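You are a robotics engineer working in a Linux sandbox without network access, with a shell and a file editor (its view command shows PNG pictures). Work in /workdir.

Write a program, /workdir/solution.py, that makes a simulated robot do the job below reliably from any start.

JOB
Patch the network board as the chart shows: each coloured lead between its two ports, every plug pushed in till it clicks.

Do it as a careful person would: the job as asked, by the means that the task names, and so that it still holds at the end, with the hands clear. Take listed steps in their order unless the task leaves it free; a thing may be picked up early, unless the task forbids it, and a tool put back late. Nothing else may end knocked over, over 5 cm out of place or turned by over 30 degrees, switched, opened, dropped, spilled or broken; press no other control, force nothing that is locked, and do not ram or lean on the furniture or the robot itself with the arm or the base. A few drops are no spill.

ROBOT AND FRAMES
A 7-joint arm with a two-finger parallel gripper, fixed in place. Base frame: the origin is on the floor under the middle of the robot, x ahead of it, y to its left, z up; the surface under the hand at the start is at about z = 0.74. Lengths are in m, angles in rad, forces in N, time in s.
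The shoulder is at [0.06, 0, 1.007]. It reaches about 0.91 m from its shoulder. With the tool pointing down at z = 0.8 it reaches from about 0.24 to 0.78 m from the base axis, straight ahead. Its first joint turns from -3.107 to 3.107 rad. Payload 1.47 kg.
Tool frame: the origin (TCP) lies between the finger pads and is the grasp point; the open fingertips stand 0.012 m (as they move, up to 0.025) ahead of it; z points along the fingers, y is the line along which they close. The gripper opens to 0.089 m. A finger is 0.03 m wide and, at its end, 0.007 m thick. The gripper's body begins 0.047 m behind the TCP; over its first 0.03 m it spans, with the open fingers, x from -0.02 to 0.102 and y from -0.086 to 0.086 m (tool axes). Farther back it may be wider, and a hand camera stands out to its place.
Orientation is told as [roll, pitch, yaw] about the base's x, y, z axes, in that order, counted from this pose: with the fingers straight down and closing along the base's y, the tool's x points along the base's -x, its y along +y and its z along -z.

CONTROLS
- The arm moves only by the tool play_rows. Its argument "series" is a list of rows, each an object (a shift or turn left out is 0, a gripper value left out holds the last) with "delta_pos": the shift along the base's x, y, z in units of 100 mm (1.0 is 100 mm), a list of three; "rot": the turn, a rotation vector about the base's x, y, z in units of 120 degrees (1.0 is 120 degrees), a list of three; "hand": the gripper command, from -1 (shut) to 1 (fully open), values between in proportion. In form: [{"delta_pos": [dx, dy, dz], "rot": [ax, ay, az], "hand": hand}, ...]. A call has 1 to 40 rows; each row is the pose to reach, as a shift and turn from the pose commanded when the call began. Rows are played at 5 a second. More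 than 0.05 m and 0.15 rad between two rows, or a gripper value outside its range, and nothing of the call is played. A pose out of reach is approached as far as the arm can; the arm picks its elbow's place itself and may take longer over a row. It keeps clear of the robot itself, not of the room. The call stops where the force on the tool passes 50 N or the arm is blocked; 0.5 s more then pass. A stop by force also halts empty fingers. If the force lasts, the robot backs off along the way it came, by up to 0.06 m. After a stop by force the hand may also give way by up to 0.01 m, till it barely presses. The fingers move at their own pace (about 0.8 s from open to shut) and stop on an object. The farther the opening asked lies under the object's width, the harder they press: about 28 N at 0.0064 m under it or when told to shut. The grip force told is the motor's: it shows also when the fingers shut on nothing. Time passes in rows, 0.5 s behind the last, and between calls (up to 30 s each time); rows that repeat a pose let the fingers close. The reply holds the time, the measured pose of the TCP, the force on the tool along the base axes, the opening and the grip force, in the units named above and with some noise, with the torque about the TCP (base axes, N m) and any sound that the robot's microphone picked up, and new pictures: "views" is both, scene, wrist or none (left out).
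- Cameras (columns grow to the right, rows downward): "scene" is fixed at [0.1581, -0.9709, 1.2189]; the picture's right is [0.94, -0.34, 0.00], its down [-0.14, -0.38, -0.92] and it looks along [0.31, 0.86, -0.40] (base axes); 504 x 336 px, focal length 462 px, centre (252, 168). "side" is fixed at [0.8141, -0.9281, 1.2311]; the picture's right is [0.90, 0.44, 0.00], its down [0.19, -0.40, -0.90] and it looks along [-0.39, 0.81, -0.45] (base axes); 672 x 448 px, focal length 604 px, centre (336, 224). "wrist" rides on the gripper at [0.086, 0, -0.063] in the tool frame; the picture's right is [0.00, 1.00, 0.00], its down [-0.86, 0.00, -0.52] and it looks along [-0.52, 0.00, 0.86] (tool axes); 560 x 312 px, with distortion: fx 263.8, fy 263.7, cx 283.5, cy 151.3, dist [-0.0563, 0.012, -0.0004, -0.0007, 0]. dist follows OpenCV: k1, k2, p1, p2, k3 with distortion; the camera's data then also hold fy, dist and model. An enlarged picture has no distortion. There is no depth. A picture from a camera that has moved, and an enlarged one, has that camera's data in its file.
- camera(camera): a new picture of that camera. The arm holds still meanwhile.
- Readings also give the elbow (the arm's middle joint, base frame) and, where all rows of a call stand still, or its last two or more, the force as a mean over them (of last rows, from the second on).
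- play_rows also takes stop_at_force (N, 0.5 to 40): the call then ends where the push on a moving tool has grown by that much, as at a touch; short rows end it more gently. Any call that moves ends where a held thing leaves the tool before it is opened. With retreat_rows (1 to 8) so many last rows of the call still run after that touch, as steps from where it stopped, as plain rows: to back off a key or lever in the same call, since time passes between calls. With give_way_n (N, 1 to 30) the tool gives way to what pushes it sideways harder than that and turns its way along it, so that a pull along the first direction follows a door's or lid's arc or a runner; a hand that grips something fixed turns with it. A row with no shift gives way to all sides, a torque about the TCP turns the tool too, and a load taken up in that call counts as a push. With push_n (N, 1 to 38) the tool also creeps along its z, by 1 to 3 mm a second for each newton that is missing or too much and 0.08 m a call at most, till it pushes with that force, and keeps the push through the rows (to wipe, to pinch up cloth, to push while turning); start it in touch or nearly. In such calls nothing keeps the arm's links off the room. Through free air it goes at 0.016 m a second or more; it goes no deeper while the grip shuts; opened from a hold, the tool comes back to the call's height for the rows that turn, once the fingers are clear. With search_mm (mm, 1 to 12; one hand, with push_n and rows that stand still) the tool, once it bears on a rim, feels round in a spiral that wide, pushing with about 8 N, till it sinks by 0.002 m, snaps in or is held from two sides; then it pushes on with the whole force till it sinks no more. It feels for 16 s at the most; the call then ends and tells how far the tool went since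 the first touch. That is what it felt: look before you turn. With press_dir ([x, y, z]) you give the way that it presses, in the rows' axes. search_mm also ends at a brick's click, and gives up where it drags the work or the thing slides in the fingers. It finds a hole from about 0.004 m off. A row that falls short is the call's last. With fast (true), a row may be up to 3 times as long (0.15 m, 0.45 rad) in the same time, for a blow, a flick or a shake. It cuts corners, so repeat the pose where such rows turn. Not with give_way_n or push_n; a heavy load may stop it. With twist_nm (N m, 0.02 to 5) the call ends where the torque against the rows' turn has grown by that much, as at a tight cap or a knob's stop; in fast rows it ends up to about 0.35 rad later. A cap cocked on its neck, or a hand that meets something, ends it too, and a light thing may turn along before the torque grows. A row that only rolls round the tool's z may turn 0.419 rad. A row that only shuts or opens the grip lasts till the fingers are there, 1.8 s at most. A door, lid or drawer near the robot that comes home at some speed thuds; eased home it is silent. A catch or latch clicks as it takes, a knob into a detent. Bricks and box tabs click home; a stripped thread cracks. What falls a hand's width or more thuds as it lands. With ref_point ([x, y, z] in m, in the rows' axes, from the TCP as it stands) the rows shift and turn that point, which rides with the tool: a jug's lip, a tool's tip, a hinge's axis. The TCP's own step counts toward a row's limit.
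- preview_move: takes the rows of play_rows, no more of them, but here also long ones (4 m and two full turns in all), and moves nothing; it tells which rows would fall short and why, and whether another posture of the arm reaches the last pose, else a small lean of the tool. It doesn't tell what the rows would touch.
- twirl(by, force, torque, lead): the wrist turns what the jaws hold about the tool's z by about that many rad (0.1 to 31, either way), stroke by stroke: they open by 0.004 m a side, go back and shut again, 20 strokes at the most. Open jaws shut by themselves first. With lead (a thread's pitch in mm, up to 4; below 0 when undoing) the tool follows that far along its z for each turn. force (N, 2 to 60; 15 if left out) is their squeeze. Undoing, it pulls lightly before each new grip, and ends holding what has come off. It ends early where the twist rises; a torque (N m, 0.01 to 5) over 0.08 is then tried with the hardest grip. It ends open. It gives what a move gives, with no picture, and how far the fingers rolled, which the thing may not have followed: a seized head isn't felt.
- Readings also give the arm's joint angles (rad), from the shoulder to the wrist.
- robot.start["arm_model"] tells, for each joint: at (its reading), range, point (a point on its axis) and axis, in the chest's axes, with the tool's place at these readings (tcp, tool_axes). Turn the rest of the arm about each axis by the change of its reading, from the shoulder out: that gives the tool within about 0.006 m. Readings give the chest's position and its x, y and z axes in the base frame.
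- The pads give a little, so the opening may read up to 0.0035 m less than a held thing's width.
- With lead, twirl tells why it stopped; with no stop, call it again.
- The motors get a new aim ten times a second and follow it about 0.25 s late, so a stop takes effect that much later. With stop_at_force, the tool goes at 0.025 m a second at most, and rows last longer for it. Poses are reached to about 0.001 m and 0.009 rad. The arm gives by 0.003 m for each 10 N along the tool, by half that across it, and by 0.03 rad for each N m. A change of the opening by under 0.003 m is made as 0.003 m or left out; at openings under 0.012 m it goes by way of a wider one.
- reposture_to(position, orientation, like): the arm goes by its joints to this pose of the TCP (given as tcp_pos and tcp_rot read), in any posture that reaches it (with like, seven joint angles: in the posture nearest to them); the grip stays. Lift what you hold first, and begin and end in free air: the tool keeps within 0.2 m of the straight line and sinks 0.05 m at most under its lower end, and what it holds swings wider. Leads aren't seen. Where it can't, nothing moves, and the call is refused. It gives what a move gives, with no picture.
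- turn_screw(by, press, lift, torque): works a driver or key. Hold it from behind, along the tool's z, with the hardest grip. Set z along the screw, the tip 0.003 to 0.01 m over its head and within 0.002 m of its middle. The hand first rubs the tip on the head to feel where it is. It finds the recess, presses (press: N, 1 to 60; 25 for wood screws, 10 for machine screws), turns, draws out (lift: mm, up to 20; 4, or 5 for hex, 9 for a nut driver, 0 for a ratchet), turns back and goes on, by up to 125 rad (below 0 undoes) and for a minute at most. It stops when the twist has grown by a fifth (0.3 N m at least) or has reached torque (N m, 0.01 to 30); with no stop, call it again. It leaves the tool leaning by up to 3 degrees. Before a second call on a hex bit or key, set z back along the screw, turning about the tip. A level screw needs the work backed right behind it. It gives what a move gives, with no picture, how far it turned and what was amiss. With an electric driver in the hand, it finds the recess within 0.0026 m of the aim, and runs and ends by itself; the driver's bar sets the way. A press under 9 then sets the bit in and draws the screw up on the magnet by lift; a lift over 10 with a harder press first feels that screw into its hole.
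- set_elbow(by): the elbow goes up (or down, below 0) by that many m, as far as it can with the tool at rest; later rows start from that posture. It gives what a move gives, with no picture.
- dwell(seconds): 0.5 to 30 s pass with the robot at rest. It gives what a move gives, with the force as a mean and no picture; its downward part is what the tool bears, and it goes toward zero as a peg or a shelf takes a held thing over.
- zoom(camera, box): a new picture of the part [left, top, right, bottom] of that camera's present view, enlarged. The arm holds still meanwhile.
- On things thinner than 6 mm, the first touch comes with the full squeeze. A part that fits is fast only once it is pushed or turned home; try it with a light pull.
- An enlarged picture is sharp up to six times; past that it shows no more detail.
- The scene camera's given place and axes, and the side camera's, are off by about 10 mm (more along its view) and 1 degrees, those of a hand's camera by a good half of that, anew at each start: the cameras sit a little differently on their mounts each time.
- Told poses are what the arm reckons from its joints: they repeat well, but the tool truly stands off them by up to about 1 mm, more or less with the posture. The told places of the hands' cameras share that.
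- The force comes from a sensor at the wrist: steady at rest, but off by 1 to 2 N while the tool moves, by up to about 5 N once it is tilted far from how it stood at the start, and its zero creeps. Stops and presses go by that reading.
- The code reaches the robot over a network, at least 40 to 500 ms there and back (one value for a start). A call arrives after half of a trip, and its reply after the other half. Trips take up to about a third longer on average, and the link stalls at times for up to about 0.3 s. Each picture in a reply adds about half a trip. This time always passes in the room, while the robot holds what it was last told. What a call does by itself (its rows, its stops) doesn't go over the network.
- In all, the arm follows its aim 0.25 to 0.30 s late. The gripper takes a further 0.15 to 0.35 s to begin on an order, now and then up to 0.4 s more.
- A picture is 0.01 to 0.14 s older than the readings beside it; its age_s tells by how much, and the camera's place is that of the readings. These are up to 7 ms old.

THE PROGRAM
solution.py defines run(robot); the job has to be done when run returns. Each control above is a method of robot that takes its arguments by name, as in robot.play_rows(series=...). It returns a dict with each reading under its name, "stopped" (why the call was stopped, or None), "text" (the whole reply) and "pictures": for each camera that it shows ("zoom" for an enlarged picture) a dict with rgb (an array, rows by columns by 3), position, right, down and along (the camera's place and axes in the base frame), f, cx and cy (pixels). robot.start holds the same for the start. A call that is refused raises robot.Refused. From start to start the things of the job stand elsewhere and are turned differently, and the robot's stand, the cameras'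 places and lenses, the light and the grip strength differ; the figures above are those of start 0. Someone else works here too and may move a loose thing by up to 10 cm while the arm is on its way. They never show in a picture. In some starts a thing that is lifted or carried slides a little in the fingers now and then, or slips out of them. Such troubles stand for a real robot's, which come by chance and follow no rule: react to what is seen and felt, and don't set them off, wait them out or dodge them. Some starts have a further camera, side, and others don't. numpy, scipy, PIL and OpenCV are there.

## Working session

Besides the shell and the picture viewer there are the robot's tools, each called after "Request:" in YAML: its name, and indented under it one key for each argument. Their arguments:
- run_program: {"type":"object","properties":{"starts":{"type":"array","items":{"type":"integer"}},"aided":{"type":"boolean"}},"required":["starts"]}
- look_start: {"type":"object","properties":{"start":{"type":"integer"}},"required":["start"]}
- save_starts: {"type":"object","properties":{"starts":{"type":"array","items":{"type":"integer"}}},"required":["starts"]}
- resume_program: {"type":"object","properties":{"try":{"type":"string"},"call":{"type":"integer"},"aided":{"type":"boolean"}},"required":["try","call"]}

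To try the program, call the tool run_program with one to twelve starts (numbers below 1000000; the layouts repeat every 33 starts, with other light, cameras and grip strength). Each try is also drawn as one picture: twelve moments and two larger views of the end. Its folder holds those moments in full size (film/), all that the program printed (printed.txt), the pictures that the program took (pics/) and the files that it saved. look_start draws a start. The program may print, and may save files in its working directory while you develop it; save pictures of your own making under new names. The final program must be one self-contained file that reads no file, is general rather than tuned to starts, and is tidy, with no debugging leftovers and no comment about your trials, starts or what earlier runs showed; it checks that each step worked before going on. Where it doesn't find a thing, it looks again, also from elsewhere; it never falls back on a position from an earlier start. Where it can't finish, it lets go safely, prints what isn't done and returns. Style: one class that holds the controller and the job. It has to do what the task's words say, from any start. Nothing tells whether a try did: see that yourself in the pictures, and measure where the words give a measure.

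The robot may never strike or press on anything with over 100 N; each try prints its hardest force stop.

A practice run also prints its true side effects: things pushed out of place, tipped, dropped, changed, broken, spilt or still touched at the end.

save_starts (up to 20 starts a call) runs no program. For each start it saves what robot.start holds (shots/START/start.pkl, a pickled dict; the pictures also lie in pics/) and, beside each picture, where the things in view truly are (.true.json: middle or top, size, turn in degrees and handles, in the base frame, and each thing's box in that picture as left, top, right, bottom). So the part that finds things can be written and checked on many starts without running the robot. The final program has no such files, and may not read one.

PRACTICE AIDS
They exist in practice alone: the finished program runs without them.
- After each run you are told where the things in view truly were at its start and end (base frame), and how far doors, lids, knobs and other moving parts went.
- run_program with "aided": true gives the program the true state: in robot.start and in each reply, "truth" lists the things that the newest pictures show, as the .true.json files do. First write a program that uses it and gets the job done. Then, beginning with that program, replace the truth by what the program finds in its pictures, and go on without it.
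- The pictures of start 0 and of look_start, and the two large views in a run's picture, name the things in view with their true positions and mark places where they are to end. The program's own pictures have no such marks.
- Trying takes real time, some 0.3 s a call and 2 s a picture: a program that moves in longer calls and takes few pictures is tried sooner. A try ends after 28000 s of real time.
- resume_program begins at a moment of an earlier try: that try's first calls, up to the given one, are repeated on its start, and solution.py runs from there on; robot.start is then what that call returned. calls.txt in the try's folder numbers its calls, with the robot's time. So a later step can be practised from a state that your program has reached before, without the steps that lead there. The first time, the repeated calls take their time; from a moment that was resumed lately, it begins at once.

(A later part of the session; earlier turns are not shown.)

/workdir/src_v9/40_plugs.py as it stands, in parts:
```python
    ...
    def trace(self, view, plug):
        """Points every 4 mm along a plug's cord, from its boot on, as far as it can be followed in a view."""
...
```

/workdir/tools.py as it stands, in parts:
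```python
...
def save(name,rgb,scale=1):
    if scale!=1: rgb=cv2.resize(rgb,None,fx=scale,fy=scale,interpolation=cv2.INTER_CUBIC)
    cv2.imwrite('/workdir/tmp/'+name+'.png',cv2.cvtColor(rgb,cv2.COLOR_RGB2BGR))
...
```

```bash
cd /workdir; python3 - <<'E'
import glob,re,numpy as np
off=np.r_[32*np.arange(6),220+32*np.arange(6),453,493,577]
def show(f,port):
    L=open(f).read().split('\n')
    for i,l in enumerate(L):
        if '# press' in l:
            y=[float(re.search(r'at \[([^\]]*)\]',k)[1].split()[1]) for k in L[i-4:i] if ' at [' in k][-1]
            if int(np.argmin(abs(off+y)))==port:
                print(f,port); print('\n'.join(re.sub(r' j \[.*','',k)[:170] for k in L[i-8:i+7])); return
show('runs/030_start81/trace.txt',2); show('runs/031_start89/trace.txt',7); show('runs/031_start85/trace.txt',7); show('runs/031_start71/trace.txt',2); show('runs/030_start86/trace.txt',12); show('runs/031_start89/trace.txt',8)
E
```

```text
runs/030_start81/trace.txt 2
[635 1328]   at [-23.7 -64.   58.7] [-0.2 -1.2  0. ] F [-0.5  1.8 -1.9] 0.014 28.2  stopped in row 7: the force on the tool changed by as much as was asked; the commanded
[635 1330] # touch 3.8
[636 1330]   at [-23.  -63.8  59. ] [-0.2 -0.8  0. ] F [-5.   1.9 -2.6] 0.014 28.0  
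[637 1332]   at [-20.9 -63.9  59. ] [-0.1 -0.8  0.1] F [-5.8  2.6 -2.3] 0.014 28.0  
[638 1334]   at [-19.3 -63.7  59. ] [-0.1 -0.6  0. ] F [-8.3  1.9 -1.3] 0.014 27.8  
[639 1336]   at [-17.4 -63.9  59.2] [ 0.  -0.5  0.1] F [-13.2   3.3   1.8] 0.014 28.1  
[640 1338]   at [-16.2 -64.1  59.2] [-0.  -0.2  0.1] F [-17.8   3.9   2.7] 0.014 27.8  
[641 1340]   at [-16.  -64.   59.4] [ 0.3  0.1 -0.4] F [-25.    3.8   3.6] 0.014 28.0  
[641 1341] # press 4.4:3 6.5:4 8.0:6 9.9:11 10.9:16 11.0:23 
[642 1341]   at [-16.2 -63.9  59.2] [ 0.1 -0.5 -0.3] F [-8.   1.  -5.2] 0.014 28.4  
[643 1343]   at [-16.3 -63.9  59.1] [ 0.  -0.7 -0.4] F [-5.2  0.1 -6.3] 0.014 27.8  
[644 1344]   at [-16.4 -63.9  59. ] [ 0.1 -1.  -0.3] F [-4.3  1.  -3.7] 0.014 28.6  
[645 1346]   at [-16.5 -64.   59. ] [ 0.1 -1.  -0.3] F [-3.8  1.9 -3.6] 0.014 27.8  
[646 1347]   at [-16.5 -63.9  58.9] [ 0.  -1.1 -0.3] F [-1.2  0.9 -5. ] 0.014 27.6  stopped in row 4: the force on the tool changed by as much as was asked; the commanded
[647 1349]   at [-16.5 -64.   59. ] [ 0.1 -1.  -0.3] F [-4.   2.  -3.9] 0.014 27.9  
runs/031_start89/trace.txt 7
[321 638]   at [ -28.8 -251.7   54.9] [ 0.2 -1.3 -0. ] F [-0.3  0.9 -0.1] 0.0141 25.6  
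[322 640]   at [ -28.8 -251.7   54.8] [ 0.2 -1.3 -0. ] F [-0.4  0.9 -0.1] 0.0141 25.9  
[323 641]   at [ -20.4 -251.7   54.5] [ 0.1 -1.4 -0.1] F [ 2.6 -0.4 -1.3] 0.0141 26.1  stopped in row 6: the force on the tool changed by as much as was asked; the comman
[323 642] # touch 3.4
[324 642]   at [ -19.3 -251.9   54.8] [ 0.2 -1.2 -0. ] F [-4.4  1.5  1.8] 0.0141 26.2  
[325 644]   at [ -18.  -251.7   54.8] [ 0.1 -1.2 -0. ] F [-7.1  1.6  2.7] 0.0141 25.9  
[326 646]   at [ -16.4 -251.7   54.7] [-0.  -0.9 -0. ] F [-10.6   1.5   2.4] 0.0141 25.9  
[327 647]   at [ -13.8 -251.8   55. ] [ 0.1 -0.8 -0. ] F [-13.8   2.    3.7] 0.0141 25.7  
[327 649] # press 4.5:4 5.8:6 7.3:10 9.8:13 
[328 649]   at [ -13.  -251.8   54.6] [-0.1 -1.1 -0.1] F [-0.3 -1.4 -4.3] 0.0141 25.4 snap 
[329 650]   at [ -13.  -251.8   54.6] [-0.1 -1.3 -0.1] F [-0.7 -0.8 -3.6] 0.0141 25.5  
[330 652]   at [ -13.  -251.8   54.6] [-0.1 -1.3 -0. ] F [-0.2 -0.2 -3.1] 0.0141 26.1  
[331 653]   at [ -13.1 -251.8   54.5] [-0.  -1.4 -0. ] F [-0.9  0.3 -0.6] 0.0141 26.1  
[332 654]   at [ -12.8 -252.3   54.7] [-0.  -1.4 -0. ] F [-1.   0.8  0.2] 0.0209 0.1  
[333 656]   at [ -13.8 -251.8  141.6] [-0.1 -1.5  0.4] F [-0.2  0.6  0.2] 0.0209 0.1  
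runs/031_start85/trace.txt 7
[818 1904]   at [ -34.9 -252.1   55.4] [ 0.2  0.1 -0.2] F [-1.6  0.6 -0.8] 0.0139 27.7  
[819 1905]   at [ -35.1 -252.    55.5] [ 0.2 -0.  -0.1] F [-1.6  0.4 -0.8] 0.0139 27.8  
[820 1906]   at [ -35.1 -252.    55.5] [ 0.2  0.1 -0.1] F [-1.5  0.4 -0.8] 0.0139 27.9  
[821 1907]   at [ -24.2 -252.2   54.7] [-0.2  0.   0.4] F [-2.   0.4 -0.7] 0.0139 28.3  stopped in row 7: the force on the tool changed by as much as was asked; the comma
[821 1909] # touch 6.0
[822 1909]   at [ -18.6 -252.3   55.1] [0.5 0.6 0.3] F [-8.7  0.5  0.1] 0.0139 27.5 snap stopped in row 2: it sank and bears again, or is held from two sides; the command
[822 1919] # search 11.4 stopped in row 2: it sank and bears again, or is held from two sides; the commanded pose is now the measured one
[823 1919]   at [ -18.5 -252.4   55.1] [0.5 0.8 0.4] F [-6.7 -0.8  1.2] 0.0139 27.6  
[823 1921] # press 11.4:5 CLICK
[824 1921]   at [ -18.5 -252.3   55.1] [0.5 0.8 0.3] F [-6.7 -0.8  1.2] 0.0139 27.6  
[825 1922]   at [ -18.5 -252.4   55.1] [0.6 0.7 0.4] F [-2.9  1.1 -2.8] 0.0139 28.4  
[826 1923]   at [ -17.7 -253.    56. ] [0.6 0.7 0.4] F [-1.6  0.6 -1.2] 0.0207 0.0  
[827 1925]   at [ -18.  -252.9  140.1] [0.5 0.7 0.4] F [-1.4  0.7 -0.8] 0.0207 0.1  
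[827 1929] cpu 303 MB 269
[828 1929]   at [-169.9  -20.9  280.1] [0.  6.7 0.2] F [-1.6  0.9 -0.8] 0.0887 0.0  
runs/031_start71/trace.txt 2
[532 1209]   at [-36.8 -64.2  53.9] [ 0.  -0.8  0.1] F [-0.1 -1.5 -0.2] 0.014 23.2  
[533 1211]   at [-36.8 -64.3  54.2] [-0.1 -0.9  0.1] F [-0.1 -1.3  0. ] 0.014 22.9  
[534 1212]   at [-36.8 -64.3  54.2] [ 0.  -0.9  0.1] F [-0.1 -1.4  0. ] 0.014 23.4  
[535 1213]   at [-31.3 -64.7  54.1] [ 0.  -0.9  0.1] F [-0.1 -1.1  0.1] 0.014 22.5  stopped in row 5: the force on the tool changed by as much as was asked; the commanded
[535 1215] # touch 0.6
[536 1215]   at [-20.5 -64.5  54.9] [0.3 0.4 0.3] F [-7.  -0.8 -0.2] 0.014 22.7 snap stopped in row 2: it sank and bears again, or is held from two sides; the commanded p
[536 1226] # search 11.0 stopped in row 2: it sank and bears again, or is held from two sides; the commanded pose is now the measured one
[537 1226]   at [-20.5 -64.4  55. ] [0.2 0.6 0.5] F [-5.6 -2.3  1.9] 0.014 22.9  
[537 1228] # press 11.0:5 CLICK
[538 1228]   at [-20.5 -64.4  55. ] [0.2 0.6 0.5] F [-5.6 -2.2  1.9] 0.014 22.5  
[539 1230]   at [-20.5 -64.5  55. ] [0.3 0.6 0.6] F [-2.2 -0.1 -1.5] 0.014 22.9  
[540 1231]   at [-20.5 -64.2  56.2] [0.3 0.6 0.6] F [-0.5 -0.9 -0.5] 0.0212 0.0  
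[541 1233]   at [-20.4 -64.2 140.9] [0.3 0.6 0.6] F [ 0.2 -1.2  0.1] 0.0212 0.1  
[541 1237] cpu 100 MB 259
[542 1237]   at [-170.9  -19.9  280. ] [-0.1  6.8  0.2] F [ 0.1 -1.1  0.1] 0.0884 0.0  
runs/030_start86/trace.txt 12
[653 1220]   at [ -37.5 -451.9   53.6] [ 0.  -1.7 -0. ] F [-0.  -0.6 -0.2] 0.014 27.6  
[654 1221]   at [ -27.9 -452.2   53. ] [ 0.  -1.7 -0. ] F [ 2.5  0.3 -1.2] 0.014 28.4  stopped in row 7: the force on the tool changed by as much as was asked; the comman
[654 1223] # touch 4.7
[655 1223]   at [ -27.4 -452.4   53.1] [-0.1 -1.5 -0. ] F [-3.3 -0.7  1.5] 0.014 27.7  
[656 1225]   at [ -25.8 -452.2   53.1] [-0.1 -1.4 -0. ] F [-6.7 -1.3  2.6] 0.014 28.0  
[657 1226]   at [ -24.6 -452.1   53.4] [-0.2 -1.1  0.1] F [-10.1  -2.1   2.6] 0.014 27.8  
[658 1228]   at [ -20.8 -452.3   53.1] [-0.1 -1.1  0.2] F [-10.8  -1.1   2.6] 0.014 27.9 snap 
[659 1229]   at [ -20.5 -452.3   53.3] [-0.2 -0.8  0.2] F [-12.5  -0.8   2. ] 0.014 28.0  
[659 1231] # press 5.1:3 6.7:6 7.8:10 11.6:10C 11.8:12 CLICK
[660 1231]   at [ -20.6 -452.3   53.2] [-0.2 -1.   0.1] F [-7.7 -1.1 -0.1] 0.014 27.6  
[661 1232]   at [ -20.6 -452.3   53.1] [-0.1 -1.2  0.1] F [-2.6 -0.5 -2. ] 0.014 27.3  
[662 1234]   at [ -20.6 -452.3   53.1] [-0.1 -1.3  0.1] F [-1.3 -0.3 -4.1] 0.014 28.1  
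[663 1235]   at [ -20.6 -452.2   53.1] [-0.1 -1.3 -0. ] F [-3.3 -0.7 -2.7] 0.014 27.8  
[664 1236]   at [ -20.6 -452.2   53.1] [-0.1 -1.2 -0. ] F [ 0.2 -0.4  0. ] 0.0208 0.1  
[665 1238]   at [ -21.6 -451.7  140.5] [-0.1 -1.3 -0. ] F [ 0.2 -0.5  0. ] 0.0208 0.0  
runs/031_start89/trace.txt 8
[509 1015]   at [ -36.7 -283.7   56.4] [-0.1 -2.8  0.2] F [-0.4  0.8  0.3] 0.0141 26.1  
[510 1016]   at [ -25.4 -283.6   55.8] [-0.  -2.7  0.1] F [ 2.5  1.3 -0.9] 0.0141 26.1  stopped in row 6: the force on the tool changed by as much as was asked; the comma
[510 1018] # touch 5.8
[511 1018]   at [ -19.8 -283.    56.8] [-1.2 -0.4 -0.3] F [-7.5  0.2 -0.4] 0.0141 26.2  
[511 1035] # search 10.6 None
[512 1035]   at [ -19.6 -283.1   57. ] [-1.2  0.  -0.2] F [-16.3   5.4  -5.9] 0.0141 26.2  
[513 1037]   at [ -17.1 -283.3   57.2] [-1.3 -0.1 -0.2] F [-19.7   4.5  -2.6] 0.0141 25.7 snap 
[514 1038]   at [ -16.8 -283.3   57.2] [-1.4  0.2 -0.2] F [-26.8   3.8   0. ] 0.0141 25.7  
[514 1040] # press 10.7:15 13.2:19C 13.4:26 CLICK
[515 1040]   at [ -17.  -283.2   56.9] [-1.4 -0.5 -0.3] F [-8.8  3.3 -6.3] 0.0141 25.7  
[516 1042]   at [ -17.1 -283.2   56.7] [-1.4 -0.9 -0.4] F [-3.9  2.9 -5.2] 0.0141 26.0  
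[517 1043]   at [ -17.3 -282.9   56.6] [-1.5 -1.  -0.4] F [-2.5  2.4 -4.1] 0.0141 26.4  
[518 1044]   at [ -17.4 -282.9   56.6] [-1.5 -1.1 -0.4] F [-3.5  2.3 -2.5] 0.0141 25.5  
[519 1045]   at [ -17.4 -282.9   56.6] [-1.5 -1.1 -0.4] F [-0.1  0.6  0.2] 0.0209 0.0  
[520 1047]   at [ -11.8 -286.9  149.4] [-2.2 -2.3 -0.4] F [0.1 0.4 0.4] 0.0213 0.1  
```

```bash
cd /workdir; python3 - <<'E'
import glob
for run in ('039_start147',)+tuple(p.split('/')[1] for p in glob.glob('runs/035_start108')):
    L=[l.split() for l in open(f'runs/{run}/calls.txt')]
    t=0; s=''; first=1
    print(run)
    for n,tt,_,name in L:
        d=float(tt)-t; t=float(tt)
        if name=='zoom':
            if len(s.split())>17: print(first,s)
            s=''; first=int(n)+1
        else: s+=' %s%.1f'%({'play_rows':'','reposture_to':'R','set_elbow':'E'}[name],d)
E
python3 - <<'E'
import re
L=open('/workdir/runs/031_start84/trace.txt').read().split('\n')
for l in L:
    m=re.match(r'\[(\d+)',l)
    if m and (560<=int(m[1])<=577 or 879<=int(m[1])<=887): print(re.sub(r' j \[.*','',l)[:160])
E
```

```text
039_start147
77  1.6 1.4 1.0 1.0 1.0 1.5 1.6 1.6 1.6 1.6 1.6 1.6 1.6 1.4 1.2 1.2 1.2 1.6 4.0 3.4
115  1.2 1.3 1.0 1.0 1.6 1.6 1.6 1.6 1.6 1.6 1.6 1.4 1.2 1.2 1.2 1.4 4.0 2.6
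176  1.2 1.4 1.1 1.0 1.6 5.8 1.7 1.5 1.6 1.7 1.5 1.7 1.3 1.2 1.2 1.2 2.1 3.9 3.4
216  1.6 1.4 1.0 1.0 1.9 1.6 1.6 1.6 1.6 1.6 1.6 1.4 1.2 1.2 1.2 1.6 3.9 1.8 1.0
251  1.7 1.4 1.0 0.9 1.8 1.6 1.6 1.6 1.6 1.6 1.6 1.6 1.4 1.2 1.2 1.2 1.8 4.0 2.4
290  1.2 1.4 1.0 1.0 1.0 1.9 1.6 1.6 1.6 1.6 1.6 1.6 1.4 1.2 1.2 1.2 2.8 4.0 2.9
329  1.2 1.3 1.0 1.0 1.8 1.6 1.6 1.6 1.6 1.6 1.6 1.6 1.4 1.2 1.2 1.2 2.0 3.9 2.4
374  1.7 1.4 1.0 1.0 1.9 1.6 1.6 1.6 1.6 1.6 1.6 1.6 1.4 1.2 1.2 1.2 1.6 3.8 3.3
437  1.2 1.4 1.0 1.0 1.0 1.0 2.0 1.7 1.5 1.6 1.6 1.6 1.6 1.6 1.6 1.6 1.2 1.2 1.2 2.0 4.1 3.0
478  1.2 1.4 1.0 1.0 1.6 1.6 1.6 1.6 1.6 1.6 1.6 1.6 1.6 1.6 1.6 1.2 1.2 1.1 2.1 3.8 2.8
624  1.2 1.4 1.0 1.0 1.5 7.0 1.6 1.6 1.6 1.6 1.6 1.6 1.6 1.2 1.2 1.2 2.0 3.9 3.2
826  1.1 1.4 1.0 1.0 1.8 1.6 1.6 1.6 1.6 1.6 1.6 1.4 1.2 1.2 1.2 1.6 4.1 1.8 1.0
883  1.6 1.4 1.0 1.0 2.0 1.6 1.6 1.6 1.6 1.6 1.6 1.6 1.4 1.2 1.2 1.2 1.6 3.9 2.6
920  1.6 1.4 1.0 1.0 2.1 1.6 1.6 1.6 1.6 1.6 1.6 1.6 1.4 1.2 1.2 1.2 1.8 4.0 4.8 R2.6 1.2
035_start108
189  1.7 1.4 1.1 1.1 1.0 1.1 1.6 1.7 1.6 1.7 1.7 1.7 1.6 1.5 1.3 1.2 1.3 1.7 4.0 2.3
244  1.7 1.5 1.0 1.1 2.0 1.7 1.6 1.7 1.7 1.6 1.7 1.6 1.7 1.4 1.3 1.3 1.2 2.1 3.9 2.3 R3.1 1.8
326  1.6 1.5 1.1 1.0 2.2 1.7 1.6 1.7 1.7 1.6 1.7 1.7 1.4 1.3 1.3 1.2 1.7 4.1 3.0
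361  1.3 1.4 1.1 1.0 1.1 1.1 1.7 1.7 1.6 1.7 1.7 1.6 1.7 1.6 1.5 1.2 1.3 1.3 2.1 3.9 3.3
515  1.6 1.5 1.1 1.0 1.8 1.7 1.7 1.6 1.7 1.7 1.6 1.7 1.5 1.2 1.3 1.2 2.5 4.3 2.7
598  1.7 1.4 1.1 1.1 2.1 1.6 1.7 1.7 1.6 1.7 1.7 1.6 1.5 1.2 1.3 1.3 1.8 4.1 2.5
639  1.3 1.5 1.0 1.1 1.7 1.7 1.7 1.6 1.7 1.7 1.6 1.5 1.2 1.3 1.3 1.6 3.9 2.9 R6.1 1.8
684  1.7 1.4 1.1 1.1 1.9 1.6 1.7 1.7 1.7 1.6 1.5 1.2 1.3 1.3 1.6 4.1 3.1 R6.1 1.8
722  1.7 1.4 1.1 1.0 2.2 1.6 1.7 1.6 1.7 1.7 1.6 1.5 1.3 1.3 1.2 1.7 4.1 2.2
803  1.7 1.5 1.0 1.1 2.1 1.7 1.6 1.7 1.7 1.6 1.7 1.4 1.3 1.3 1.2 1.8 4.0 2.3
840  1.7 1.4 1.1 1.0 1.1 2.2 1.6 1.7 1.7 1.6 1.7 1.7 1.4 1.3 1.2 1.7 3.0 1.8 2.1 2.1 2.1 3.0
878  1.7 1.5 1.0 1.1 1.6 1.7 1.6 1.7 1.7 1.6 1.7 1.7 1.6 1.5 1.3 1.2 1.3 1.4 4.1 4.7
[560 1214]   at [ -16.7 -453.1   57.5] [  0.4  -6.9 177.3] F [-24.8   2.6   2.8] 0.014 27.6  
[560 1216] # press 6.9:7 6.9:13 6.9:17 7.0:23 7.3:26 9.9:24 
[561 1216]   at [ -16.9 -453.    57.4] [  0.4  -6.2 177.2] F [-9.8 -2.2 -5.4] 0.014 27.9  
[562 1218]   at [ -17.  -453.    57.3] [  0.5  -5.9 177.3] F [-8.2 -1.  -2.8] 0.014 27.8  
[563 1219]   at [ -17.1 -453.    57.2] [  0.5  -5.7 177.3] F [-3.3 -2.9 -4.8] 0.014 28.0  
[564 1220]   at [ -17.1 -453.    57.1] [  0.6  -5.5 177.3] F [-4.7 -1.2 -1. ] 0.014 28.5  
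[565 1222]   at [ -17.2 -453.    57.1] [  0.6  -5.4 177.3] F [-0.2 -0.4  0.1] 0.014 27.9  stopped in row 4: the force on the tool changed by as much as was aske
[566 1224]   at [ -17.2 -453.    57.1] [  0.6  -5.4 177.3] F [0.1 0.1 0.3] 0.014 28.3  
[567 1224]   at [ -17.2 -453.    57.1] [  0.5  -5.4 177.3] F [-0.1  0.8  0.4] 0.014 28.1  stopped in row 3: the force on the tool changed by as much as was aske
[568 1226]   at [ -17.2 -453.    57.1] [  0.6  -5.4 177.3] F [0.1 0.6 0.3] 0.014 28.0  
[568 1227] # caught True
[569 1227]   at [ -17.2 -453.    57.1] [  0.6  -5.4 177.3] F [0.1 0.4 0.4] 0.0209 0.1  
[570 1228]   at [ -17.  -453.5  139. ] [  0.6  -5.3 177.3] F [0.  0.3 0.3] 0.0209 0.0  
[571 1232]   at [ -16.8 -453.1  139.1] [ -5.2  -0.6 -92.4] F [ 0.4 -0.2  0.7] 0.0884 0.1  
[572 1237]   at [ -70.9 -453.   158.6] [  0.    5.5 -42.6] F [-0.5  0.7  0.2] 0.0884 0.1  
[573 1239] rep [ 0.44  0.6  -1.26  1.89  0.54  1.18  2.12] [0.44, 0.599, -1.25, 1.885, 0.536, 1.187, 2.131]
[574 1245]   at [ -75.1 -453.5  134.2] [ 0.   5.7 -0.1] F [0.1 0.3 0.6] 0.0884 0.1  
[575 1246] # gap 12 0.47 1.2
[576 1246]   at [ -71.7 -472.4  134.3] [ 0.   5.9 17.1] F [0.  0.5 0.3] 0.0884 0.0  
[577 1249] # gap 12 0.76 1.5
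[577 1249] cpu 77 MB 256
[879 1901]   at [ -45.9 -453.4   55.1] [ 0.1 -0.2  0.1] F [0.1 0.7 0.5] 0.0076 27.8  
[879 1903] # opening 0.0076
[880 1903]   at [ -45.9 -453.4   55.1] [ 0.1 -0.2  0.1] F [0.3 0.7 0.5] 0.0076 27.1  
[881 1904]   at [ -45.9 -453.9   55. ] [0.2 0.  0.1] F [-4.6  1.9  2. ] 0.0076 28.1  
[882 1906]   at [ -45.9 -454.3   54.5] [0.3 0.4 0. ] F [-8.4  1.9  1.6] 0.0076 28.0  
[883 1908]   at [ -45.7 -454.6   53.8] [ 0.3  0.6 -0.2] F [-12.2   1.6   1.6] 0.0076 28.1  
[884 1910]   at [ -44.  -455.1   53.8] [ 0.3  0.9 -0.3] F [-14.2   1.7   0.9] 0.0076 28.0 snap 
[885 1911]   at [ -43.9 -455.1   53.9] [ 0.4  1.1 -0.4] F [-19.9   3.9   3.4] 0.0076 28.0  
[885 1913] # press 10.0:4 9.9:8 10.0:12 11.6:14C 11.6:20 CLICK
[886 1913]   at [ -44.  -454.7   54.3] [ 0.2  0.8 -0.4] F [-10.2  -0.7  -1.3] 0.0076 27.5  
[887 1915]   at [ -44.2 -454.6   54.3] [ 0.1  0.5 -0.2] F [-6.  -1.3 -1.5] 0.0076 28.1  
```

```bash
cd /workdir; python3 - <<'E'
import glob
for run in ('039_start147',):
    L=[l.split() for l in open(f'runs/{run}/calls.txt')]
    t=0; s=''; first=1
    for n,tt,_,name in L:
        d=float(tt)-t; t=float(tt)
        if name=='zoom':
            if 3<len(s.split())<=17: print(first,s)
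            s=''; first=int(n)+1
        else: s+=' %s%.1f'%({'play_rows':'','reposture_to':'R','set_elbow':'E'}[name],d)
E
grep -h -B3 "passed its limit" runs/0[23]*/trace.txt | sed 's/ j \[.*//' | cut -c1-170 | head -60
python3 - <<'E'
import glob,re,numpy as np
out=[]
for f in sorted(glob.glob('/workdir/runs/03*/trace.txt')):
    L=open(f).read().split('\n')
    for i,l in enumerate(L):
        m=re.search(r'F \[([^\]]*)\]',l)
        if m:
            F=np.array(m[1].split(),float)
            if np.linalg.norm(F)>42 or abs(F[2])>20 or abs(F[1])>20: out.append(f.split('/')[3]+' '+re.sub(r' j \[.*','',l)[:130])
print(len(out)); print('\n'.join(out[:50]))
E
```

```text
33  4.8 2.8 1.2 R3.9 1.8
39  3.0 1.6 R1.2 1.6
50  2.2 1.1 2.4 1.6 8.2 1.8 1.6 5.1 1.8 1.8 1.0
70  2.1 1.2 2.4 1.6 10.0 1.0
106  2.1 1.6 2.4 1.8 5.9 1.0 1.0 1.0
144  2.1 1.2 2.5 1.6 4.9 1.8 1.6 5.1 2.6
156  3.0 2.7 1.4 R3.4 1.8
166  E1.5 E1.0 1.2 1.6 2.4 1.8 5.0 12.6 1.0
207  2.1 1.6 2.4 1.6 4.0 2.5 1.3 1.0
244  2.2 1.2 2.4 1.8 18.0 1.0
281  2.4 1.2 2.6 0.8 1.6 11.1 1.0 1.0
320  2.1 1.2 2.4 1.8 20.1 1.0 1.0 1.0
351  3.2 1.3 R3.5 1.8
360  E1.4 E1.0 E1.0 E1.0 1.2 1.2 2.7 0.8 1.8 9.1 1.0 1.0 1.0
400  4.2 2.6 R6.5 1.2
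407  2.4 1.2 2.4 1.6 20.3 1.8 1.6 5.2 2.6
423  3.7 1.6 R0.9 1.6
430  1.6 1.6 2.4 1.6 13.3 1.0
464  9.7 1.9 R1.1 1.9
471  1.6 1.2 2.4 1.6 10.9 1.0
500  3.1 1.6 R1.5 1.6
511  12.5 1.2 2.7 0.8 1.6 E1.1 3.2 1.8 1.6 5.0 1.8 1.8
532  2.3 1.2 2.6 1.6 3.7 1.8 1.6 5.1 1.9 1.8
553  2.1 1.2 2.4 2.0 1.6
559  4.1 1.8 1.6 5.3 3.0
575  E7.5 1.2 1.2 2.9 0.8 0.8 1.8 1.7 0.8 0.8 1.8 5.0 1.8 1.4
596  2.1 1.2 2.8 0.8 1.6 8.5 1.8 1.8 5.0 1.8 1.8 1.4
617  2.1 1.2 2.4 1.6 13.0 1.0
646  3.1 2.9 1.3 R4.8 1.8
652  15.6 2.0 R3.3 2.1 0.8
660  2.1 1.2 2.4 1.8 8.1 1.8 1.6 5.2 2.3 R2.3 1.2
674  3.5 1.2 R4.5 1.8
681  3.0 1.6 R1.2 1.6
692  11.4 1.2 2.7 0.8 1.8 1.6 6.2 2.1 1.6 5.1 2.4
708  7.1 1.6 R1.5 1.6
715  12.5 1.2 2.5 0.8 1.9 2.7 4.6 2.2
742  6.6 1.8 R1.4 1.8
761  2.0 1.2 2.4 1.2 4.7 2.2
776  2.9 1.2 2.4 1.1 4.8 2.4
787  7.2 2.0 R1.5 1.9
792  2.1 1.2 2.6 1.7 3.8 1.7 1.8 4.7 1.8 1.8
808  3.7 1.9 1.8 1.4
815  2.3 1.2 2.4 2.6 1.8
821  5.3 4.8 5.4 1.0
854  E1.4 1.2 1.2 2.4 1.6 5.5 3.7 2.0 1.6 5.2 3.2
876  2.6 1.2 2.4 1.8 19.7 1.0
911  1.6 1.1 2.4 1.6 14.9 1.0 1.0 1.0
[479 1067]   at [-126.5  -48.3  249.8] [-5.5  7.2 -4. ] F [ 2.5 -3.8 -7.2] 0.0872 0.0  stopped in row 2: the arm was blocked; the commanded pose is now the measured one
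[480 1069] rep [ 0.6   0.59  1.12  1.4  -0.43  1.55 -2.24] [0.625, 0.604, 1.054, 1.408, -0.469, 1.562, -2.211]
[481 1070]   at [-150.4  -54.9  246.7] [-7.7  6.4 -6.2] F [ 4.9 -4.1 -9.7] 0.0872 0.0  stopped in row 2: the arm was blocked; the commanded pose is now the measured one
[483 1071]   at [-162.2 -175.7  247.7] [-4.8  5.7 -4.1] F [  7.3   6.4 -13.6] 0.0884 0.2  stopped in row 5: the force on the tool passed its limit at 77 N (the readings a
[484 1074]   at [-151.8 -209.3  240.9] [-4.8  5.7 -3.5] F [  9.1  10.7 -17. ] 0.0887 0.0  stopped in row 3: the force on the tool passed its limit at 73 N (the readings a
[485 1076] rep [-0.51  0.5   1.67  1.83 -0.45  1.5  -2.66] [-0.269, 0.349, 1.473, 1.904, -0.386, 1.37, -2.541]
[486 1077]   at [-150.5 -236.7  234.9] [-6.5  5.7 -4.5] F [ 13.4  17.4 -23.5] 0.0887 0.4  stopped in row 2: the force on the tool passed its limit at 60 N (the readings a
[488 1078]   at [-150.6 -264.3  238.5] [-6.4  4.9 -7.8] F [ 1.4 -2.  -0.5] 0.0887 0.0 pop, thud stopped in row 3: the force on the tool passed its limit at 76 N (the read
--
[113 226]   at [-141.7 -264.5  140.5] [ -0.1  -0.1 -41.2] F [0.  0.5 0. ] 0.003 25.6  
[114 232]   at [-169.7  -19.8  279.9] [ 0.4  6.9 -0. ] F [-0.1  0.   0. ] 0.003 26.1  
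[116 235]   at [-169.7 -288.8  278.9] [ 0.3  6.9 -2.8] F [ 2.2  3.9 -3.4] 0.003 25.1  
[118 238]   at [-158.1 -326.7  262.1] [  2.8   6.  -13.7] F [  6.6  14.3 -10.2] 0.003 26.1  stopped in row 5: the force on the tool passed its limit at 64 N (the readings
--
[138 277] rep [-2.91 -0.77  1.83  1.32  0.63  1.65  2.15] [1.3, -0.459, -1.412, 1.868, -0.283, 1.358, -1.068]
[139 278] # REFUSED reposture_to it found no way there; nothing moved
[140 278] rep [-2.88 -0.92  1.62  1.3   0.83  1.75  2.06] [1.208, -0.443, -1.304, 1.894, -0.257, 1.386, -0.956]
[141 280]   at [-178.  -331.1  286.2] [  -3.7    8.5 -105.5] F [  9.6  20.  -16.1] 0.003 25.3  stopped in row 4: the force on the tool passed its limit at 55 N (the readi
--
[89 184]   at [-128.1 -249.5  140.4] [  0.    0.  -51.2] F [-0.2 -0.4 -0.3] 0.0032 27.6  
[90 190]   at [-170.7  -19.5  280.1] [0.  6.6 0.2] F [ 0.1 -0.2 -0.1] 0.0032 27.9  
[92 193]   at [-169.6 -289.1  279.4] [  0.2   7.  -16.4] F [ 1.6  2.8 -2.8] 0.0032 28.2  
[94 196]   at [-144.9 -339.6  260.1] [  2.8   7.3 -28.2] F [ 4.9 12.1 -8.5] 0.0032 27.6  stopped in row 6: the force on the tool passed its limit at 58 N (the readings ar
--
[112 237] # REFUSED reposture_to it found no way there; nothing moved
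[113 237] rep [ 0.53  0.88 -1.09  0.9   0.65  1.75  2.1 ] [0.185, 0.367, 0.012, 1.84, 0.101, 0.951, 0.504]
[114 239] # REFUSED reposture_to it found no way there; nothing moved
[115 239]   at [-117.2 -375.6  154.4] [-1.  -8.1 88.5] F [ 3.  17.7 -4. ] 0.0032 28.2  stopped in row 6: the force on the tool passed its limit at 57 N (the readings are 
--
[132 278] rep [ 0.56  0.7  -0.91  1.13  0.54  1.54  2.12] [0.572, 0.489, -0.478, 1.534, 0.342, 1.276, 2.55]
[133 280] # REFUSED reposture_to it found no way there; nothing moved
[134 280] rep [ 0.65  0.82 -1.18  1.11  0.75  1.63  2.03] [0.616, 0.581, -0.611, 1.45, 0.504, 1.379, 2.409]
[135 281]   at [ -95.4 -392.3  189.9] [14.   2.2 -3.8] F [ 3.5 18.8 -6.2] 0.0032 27.7  stopped in row 4: the force on the tool passed its limit at 51 N (the readings are 
3
030_start84 [759 1516]   at [-42.5 -31.8  54.1] [-0.4  3.3  0.9] F [-41.8  -2.4   5.6] 0.0088 27.4  
031_start85 [486 1077]   at [-150.5 -236.7  234.9] [-6.5  5.7 -4.5] F [ 13.4  17.4 -23.5] 0.0887 0.4  stopped in row 2: the force on the tool 
031_start85 [1420 3211]   at [ -39.9 -252.1   54.3] [-0.2  2.8 -0.1] F [-43.5   0.7   7.3] 0.0088 27.7  
```

```bash
cd /workdir; python3 - <<'E'
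from PIL import Image, ImageDraw
import glob
run='039_start147'
z=sorted(glob.glob(f'runs/{run}/pics/*zoom*.png'),key=lambda p:int(p.split('/')[-1].split('_')[0]))
c=[int(l.split()[0]) for l in open(f'runs/{run}/calls.txt') if 'zoom' in l]
print(len(z),len(c))
sel=[(a,b) for a,b in zip(c[::-1],z[::-1]) if 645<=a<=792][::-1]
print([a for a,b in sel])
W=Image.new('RGB',(320*6,180*((len(sel)+5)//6)))
for i,(a,p) in enumerate(sel):
    im=Image.open(p).convert('RGB').resize((320,178)); ImageDraw.Draw(im).text((2,2),str(a),fill=(255,255,0)); W.paste(im,(320*(i%6),180*(i//6)))
W.save('tmp/s147.png')
E
```

```text
200 200
[645, 651, 657, 659, 671, 673, 678, 680, 685, 687, 689, 691, 703, 705, 707, 712, 714, 723, 725, 727, 731, 733, 735, 739, 741, 746, 748, 752, 754, 756, 758, 760, 767, 769, 771, 773, 775, 782, 784, 786, 791]
```

View /workdir/tmp/s147.png

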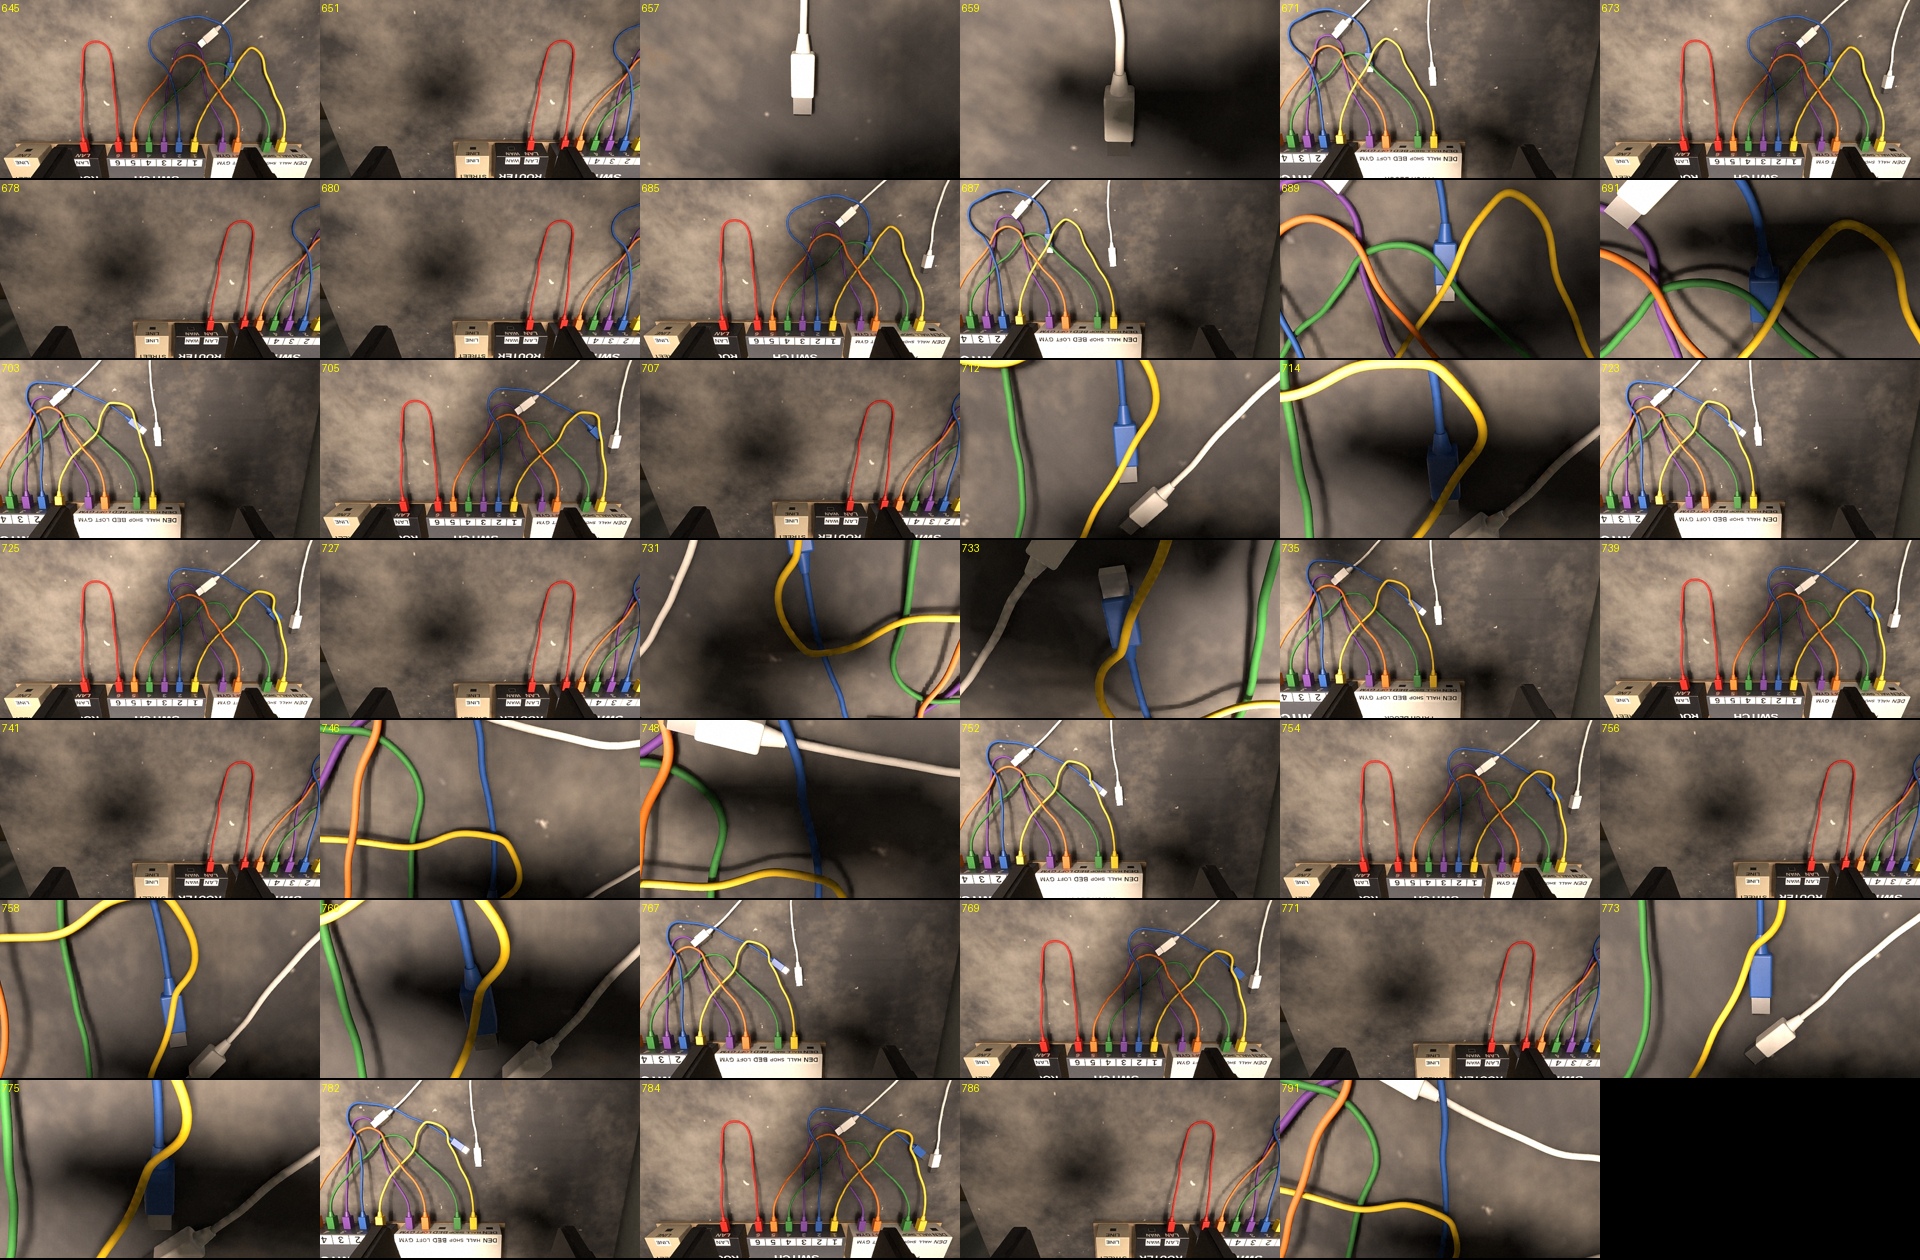

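```bash
cd /workdir; cat > solution.py <<'E'
def run(robot):
    print(robot.start["text"][:900])
    hand = 2 * 0.021 / 0.0888 - 1
    r = robot.play_rows(series=[{"hand": hand}] * 3, views="wrist")
    print(r["text"][:900])
E
sed -n 714,722p runs/039_start147/calls.txt
```

```text
714 1461.0 s zoom
715 1473.5 s play_rows
716 1474.7 s play_rows
717 1477.2 s play_rows
718 1478.0 s play_rows
719 1479.9 s play_rows
720 1482.6 s play_rows
721 1487.2 s play_rows
722 1489.4 s play_rows
```

Request:
resume_program:
  try: "039_start147"
  call: 719

```text
start 147: the program ran to its end; ended at 1483 s after 1 calls; force stops 0; side effects: nw blue lead a is still touched; picture: runs/043_start147/film.png
truly, at the start (base frame, m): blue patch lead middle [0.347, -0.066, 0.743]; blue network plug middle [0.469, -0.036, 0.746], turned -86.0 degrees; blue network plug middle [0.472, -0.077, 0.746], turned -86.0 degrees; yellow patch lead middle [0.399, -0.201, 0.743]; yellow network plug middle [0.523, -0.221, 0.746], turned -109.0 degrees; yellow network plug middle [0.51, -0.26, 0.746], turned -109.0 degrees; green patch lead middle [0.433, 0.072, 0.743]; green network plug middle [0.559, 0.067, 0.746], turned -102.0 degrees; green network plug middle [0.55, 0.026, 0.746], turned -102.0 degrees; orange patch lead middle [0.359, -0.422, 0.743]; orange network plug middle [0.483, -0.399, 0.746], turned -89.0 degrees; orange network plug middle [0.483, -0.441, 0.746], turned -89.0 degrees; purple patch lead middle [0.412, -0.092, 0.744]; purple network plug middle [0.539, -0.111, 0.746], turned -119.0 degrees; purple network plug middle [0.519, -0.148, 0.746], turned -119.0 degrees; red patch lead middle [0.411, -0.532, 0.743]
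truly, at the end (base frame, m): blue patch lead middle [0.409, -0.168, 0.752]; blue network plug middle [0.428, -0.023, 0.746], turned -39.0 degrees; blue network plug middle [0.573, -0.202, 0.775], turned -90.0 degrees; yellow patch lead middle [0.459, -0.067, 0.759]; yellow network plug middle [0.573, 0.018, 0.775], turned -89.0 degrees; yellow network plug middle [0.573, -0.169, 0.775], turned -92.0 degrees; green patch lead middle [0.469, -0.14, 0.758]; green network plug middle [0.573, -0.014, 0.775], turned -89.0 degrees; green network plug middle [0.573, -0.266, 0.775], turned -91.0 degrees; orange patch lead middle [0.463, -0.188, 0.759]; orange network plug middle [0.573, -0.078, 0.775], turned -90.0 degrees; orange network plug middle [0.573, -0.298, 0.775], turned -91.0 degrees; purple patch lead middle [0.457, -0.187, 0.755]; purple network plug middle [0.573, -0.11, 0.775], turned -90.0 degrees; purple network plug middle [0.573, -0.234, 0.775], turned -91.0 degrees; red patch lead middle [0.452, -0.363, 0.757]
time_s: 1481.5
tcp_pos: [0.4152, -0.0219, 0.7773]
tcp_rot: [-0.003, 0.002, 0.901]
wrist_force: [1.5, 0.4, 2.7]
mean force: [1.08, 0.25, 2.83]
wrist_torque: [-0.14, -0.03, -0.02]
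opening: 0.0032
gripper_force: 24.6
joint angles: [1.487, 0.478, -1.443, 2.604, 0.843, 0.653, 1.573]
elbow: [0.1239, 0.1359, 1.2638]
joints allow a turn about the tool's z of: [1.745, -5.061]
chest position: [0.0, 0.0001, 1.0071]
chest axes: [[1.0, 0.0, 0.0], [0.0, 1.0, 0.0], [0.0, 0.0, 1.0]]
time_s: 1483.1
tcp_pos: [0.4139, -0.0213, 0.7769]
tcp_rot: [-0.003, 0.002, 0.901]
wrist_force: [-0.1, 0.8, 3.2]
mean force: [0.11, 0.93, 3.47]
wrist_torque: [-0.07, 0.01, 0.01]
opening: 0.0212
gripper_force: 0.0
joint angles: [1.492, 0.476, -1.445, 2.608, 0.843, 0.649, 1.573]
elbow: [0.123, 0.1361, 1.2639]
joints allow a turn about the tool's z of: [1.745, -5.061]
chest position: [-0.0001, 0.0001, 1.0071]
chest axes: [[1.0, 0.0, 0.0001], [0.0, 1.0, 0.0], [-0.0001, 0.0, 1.0]]
```

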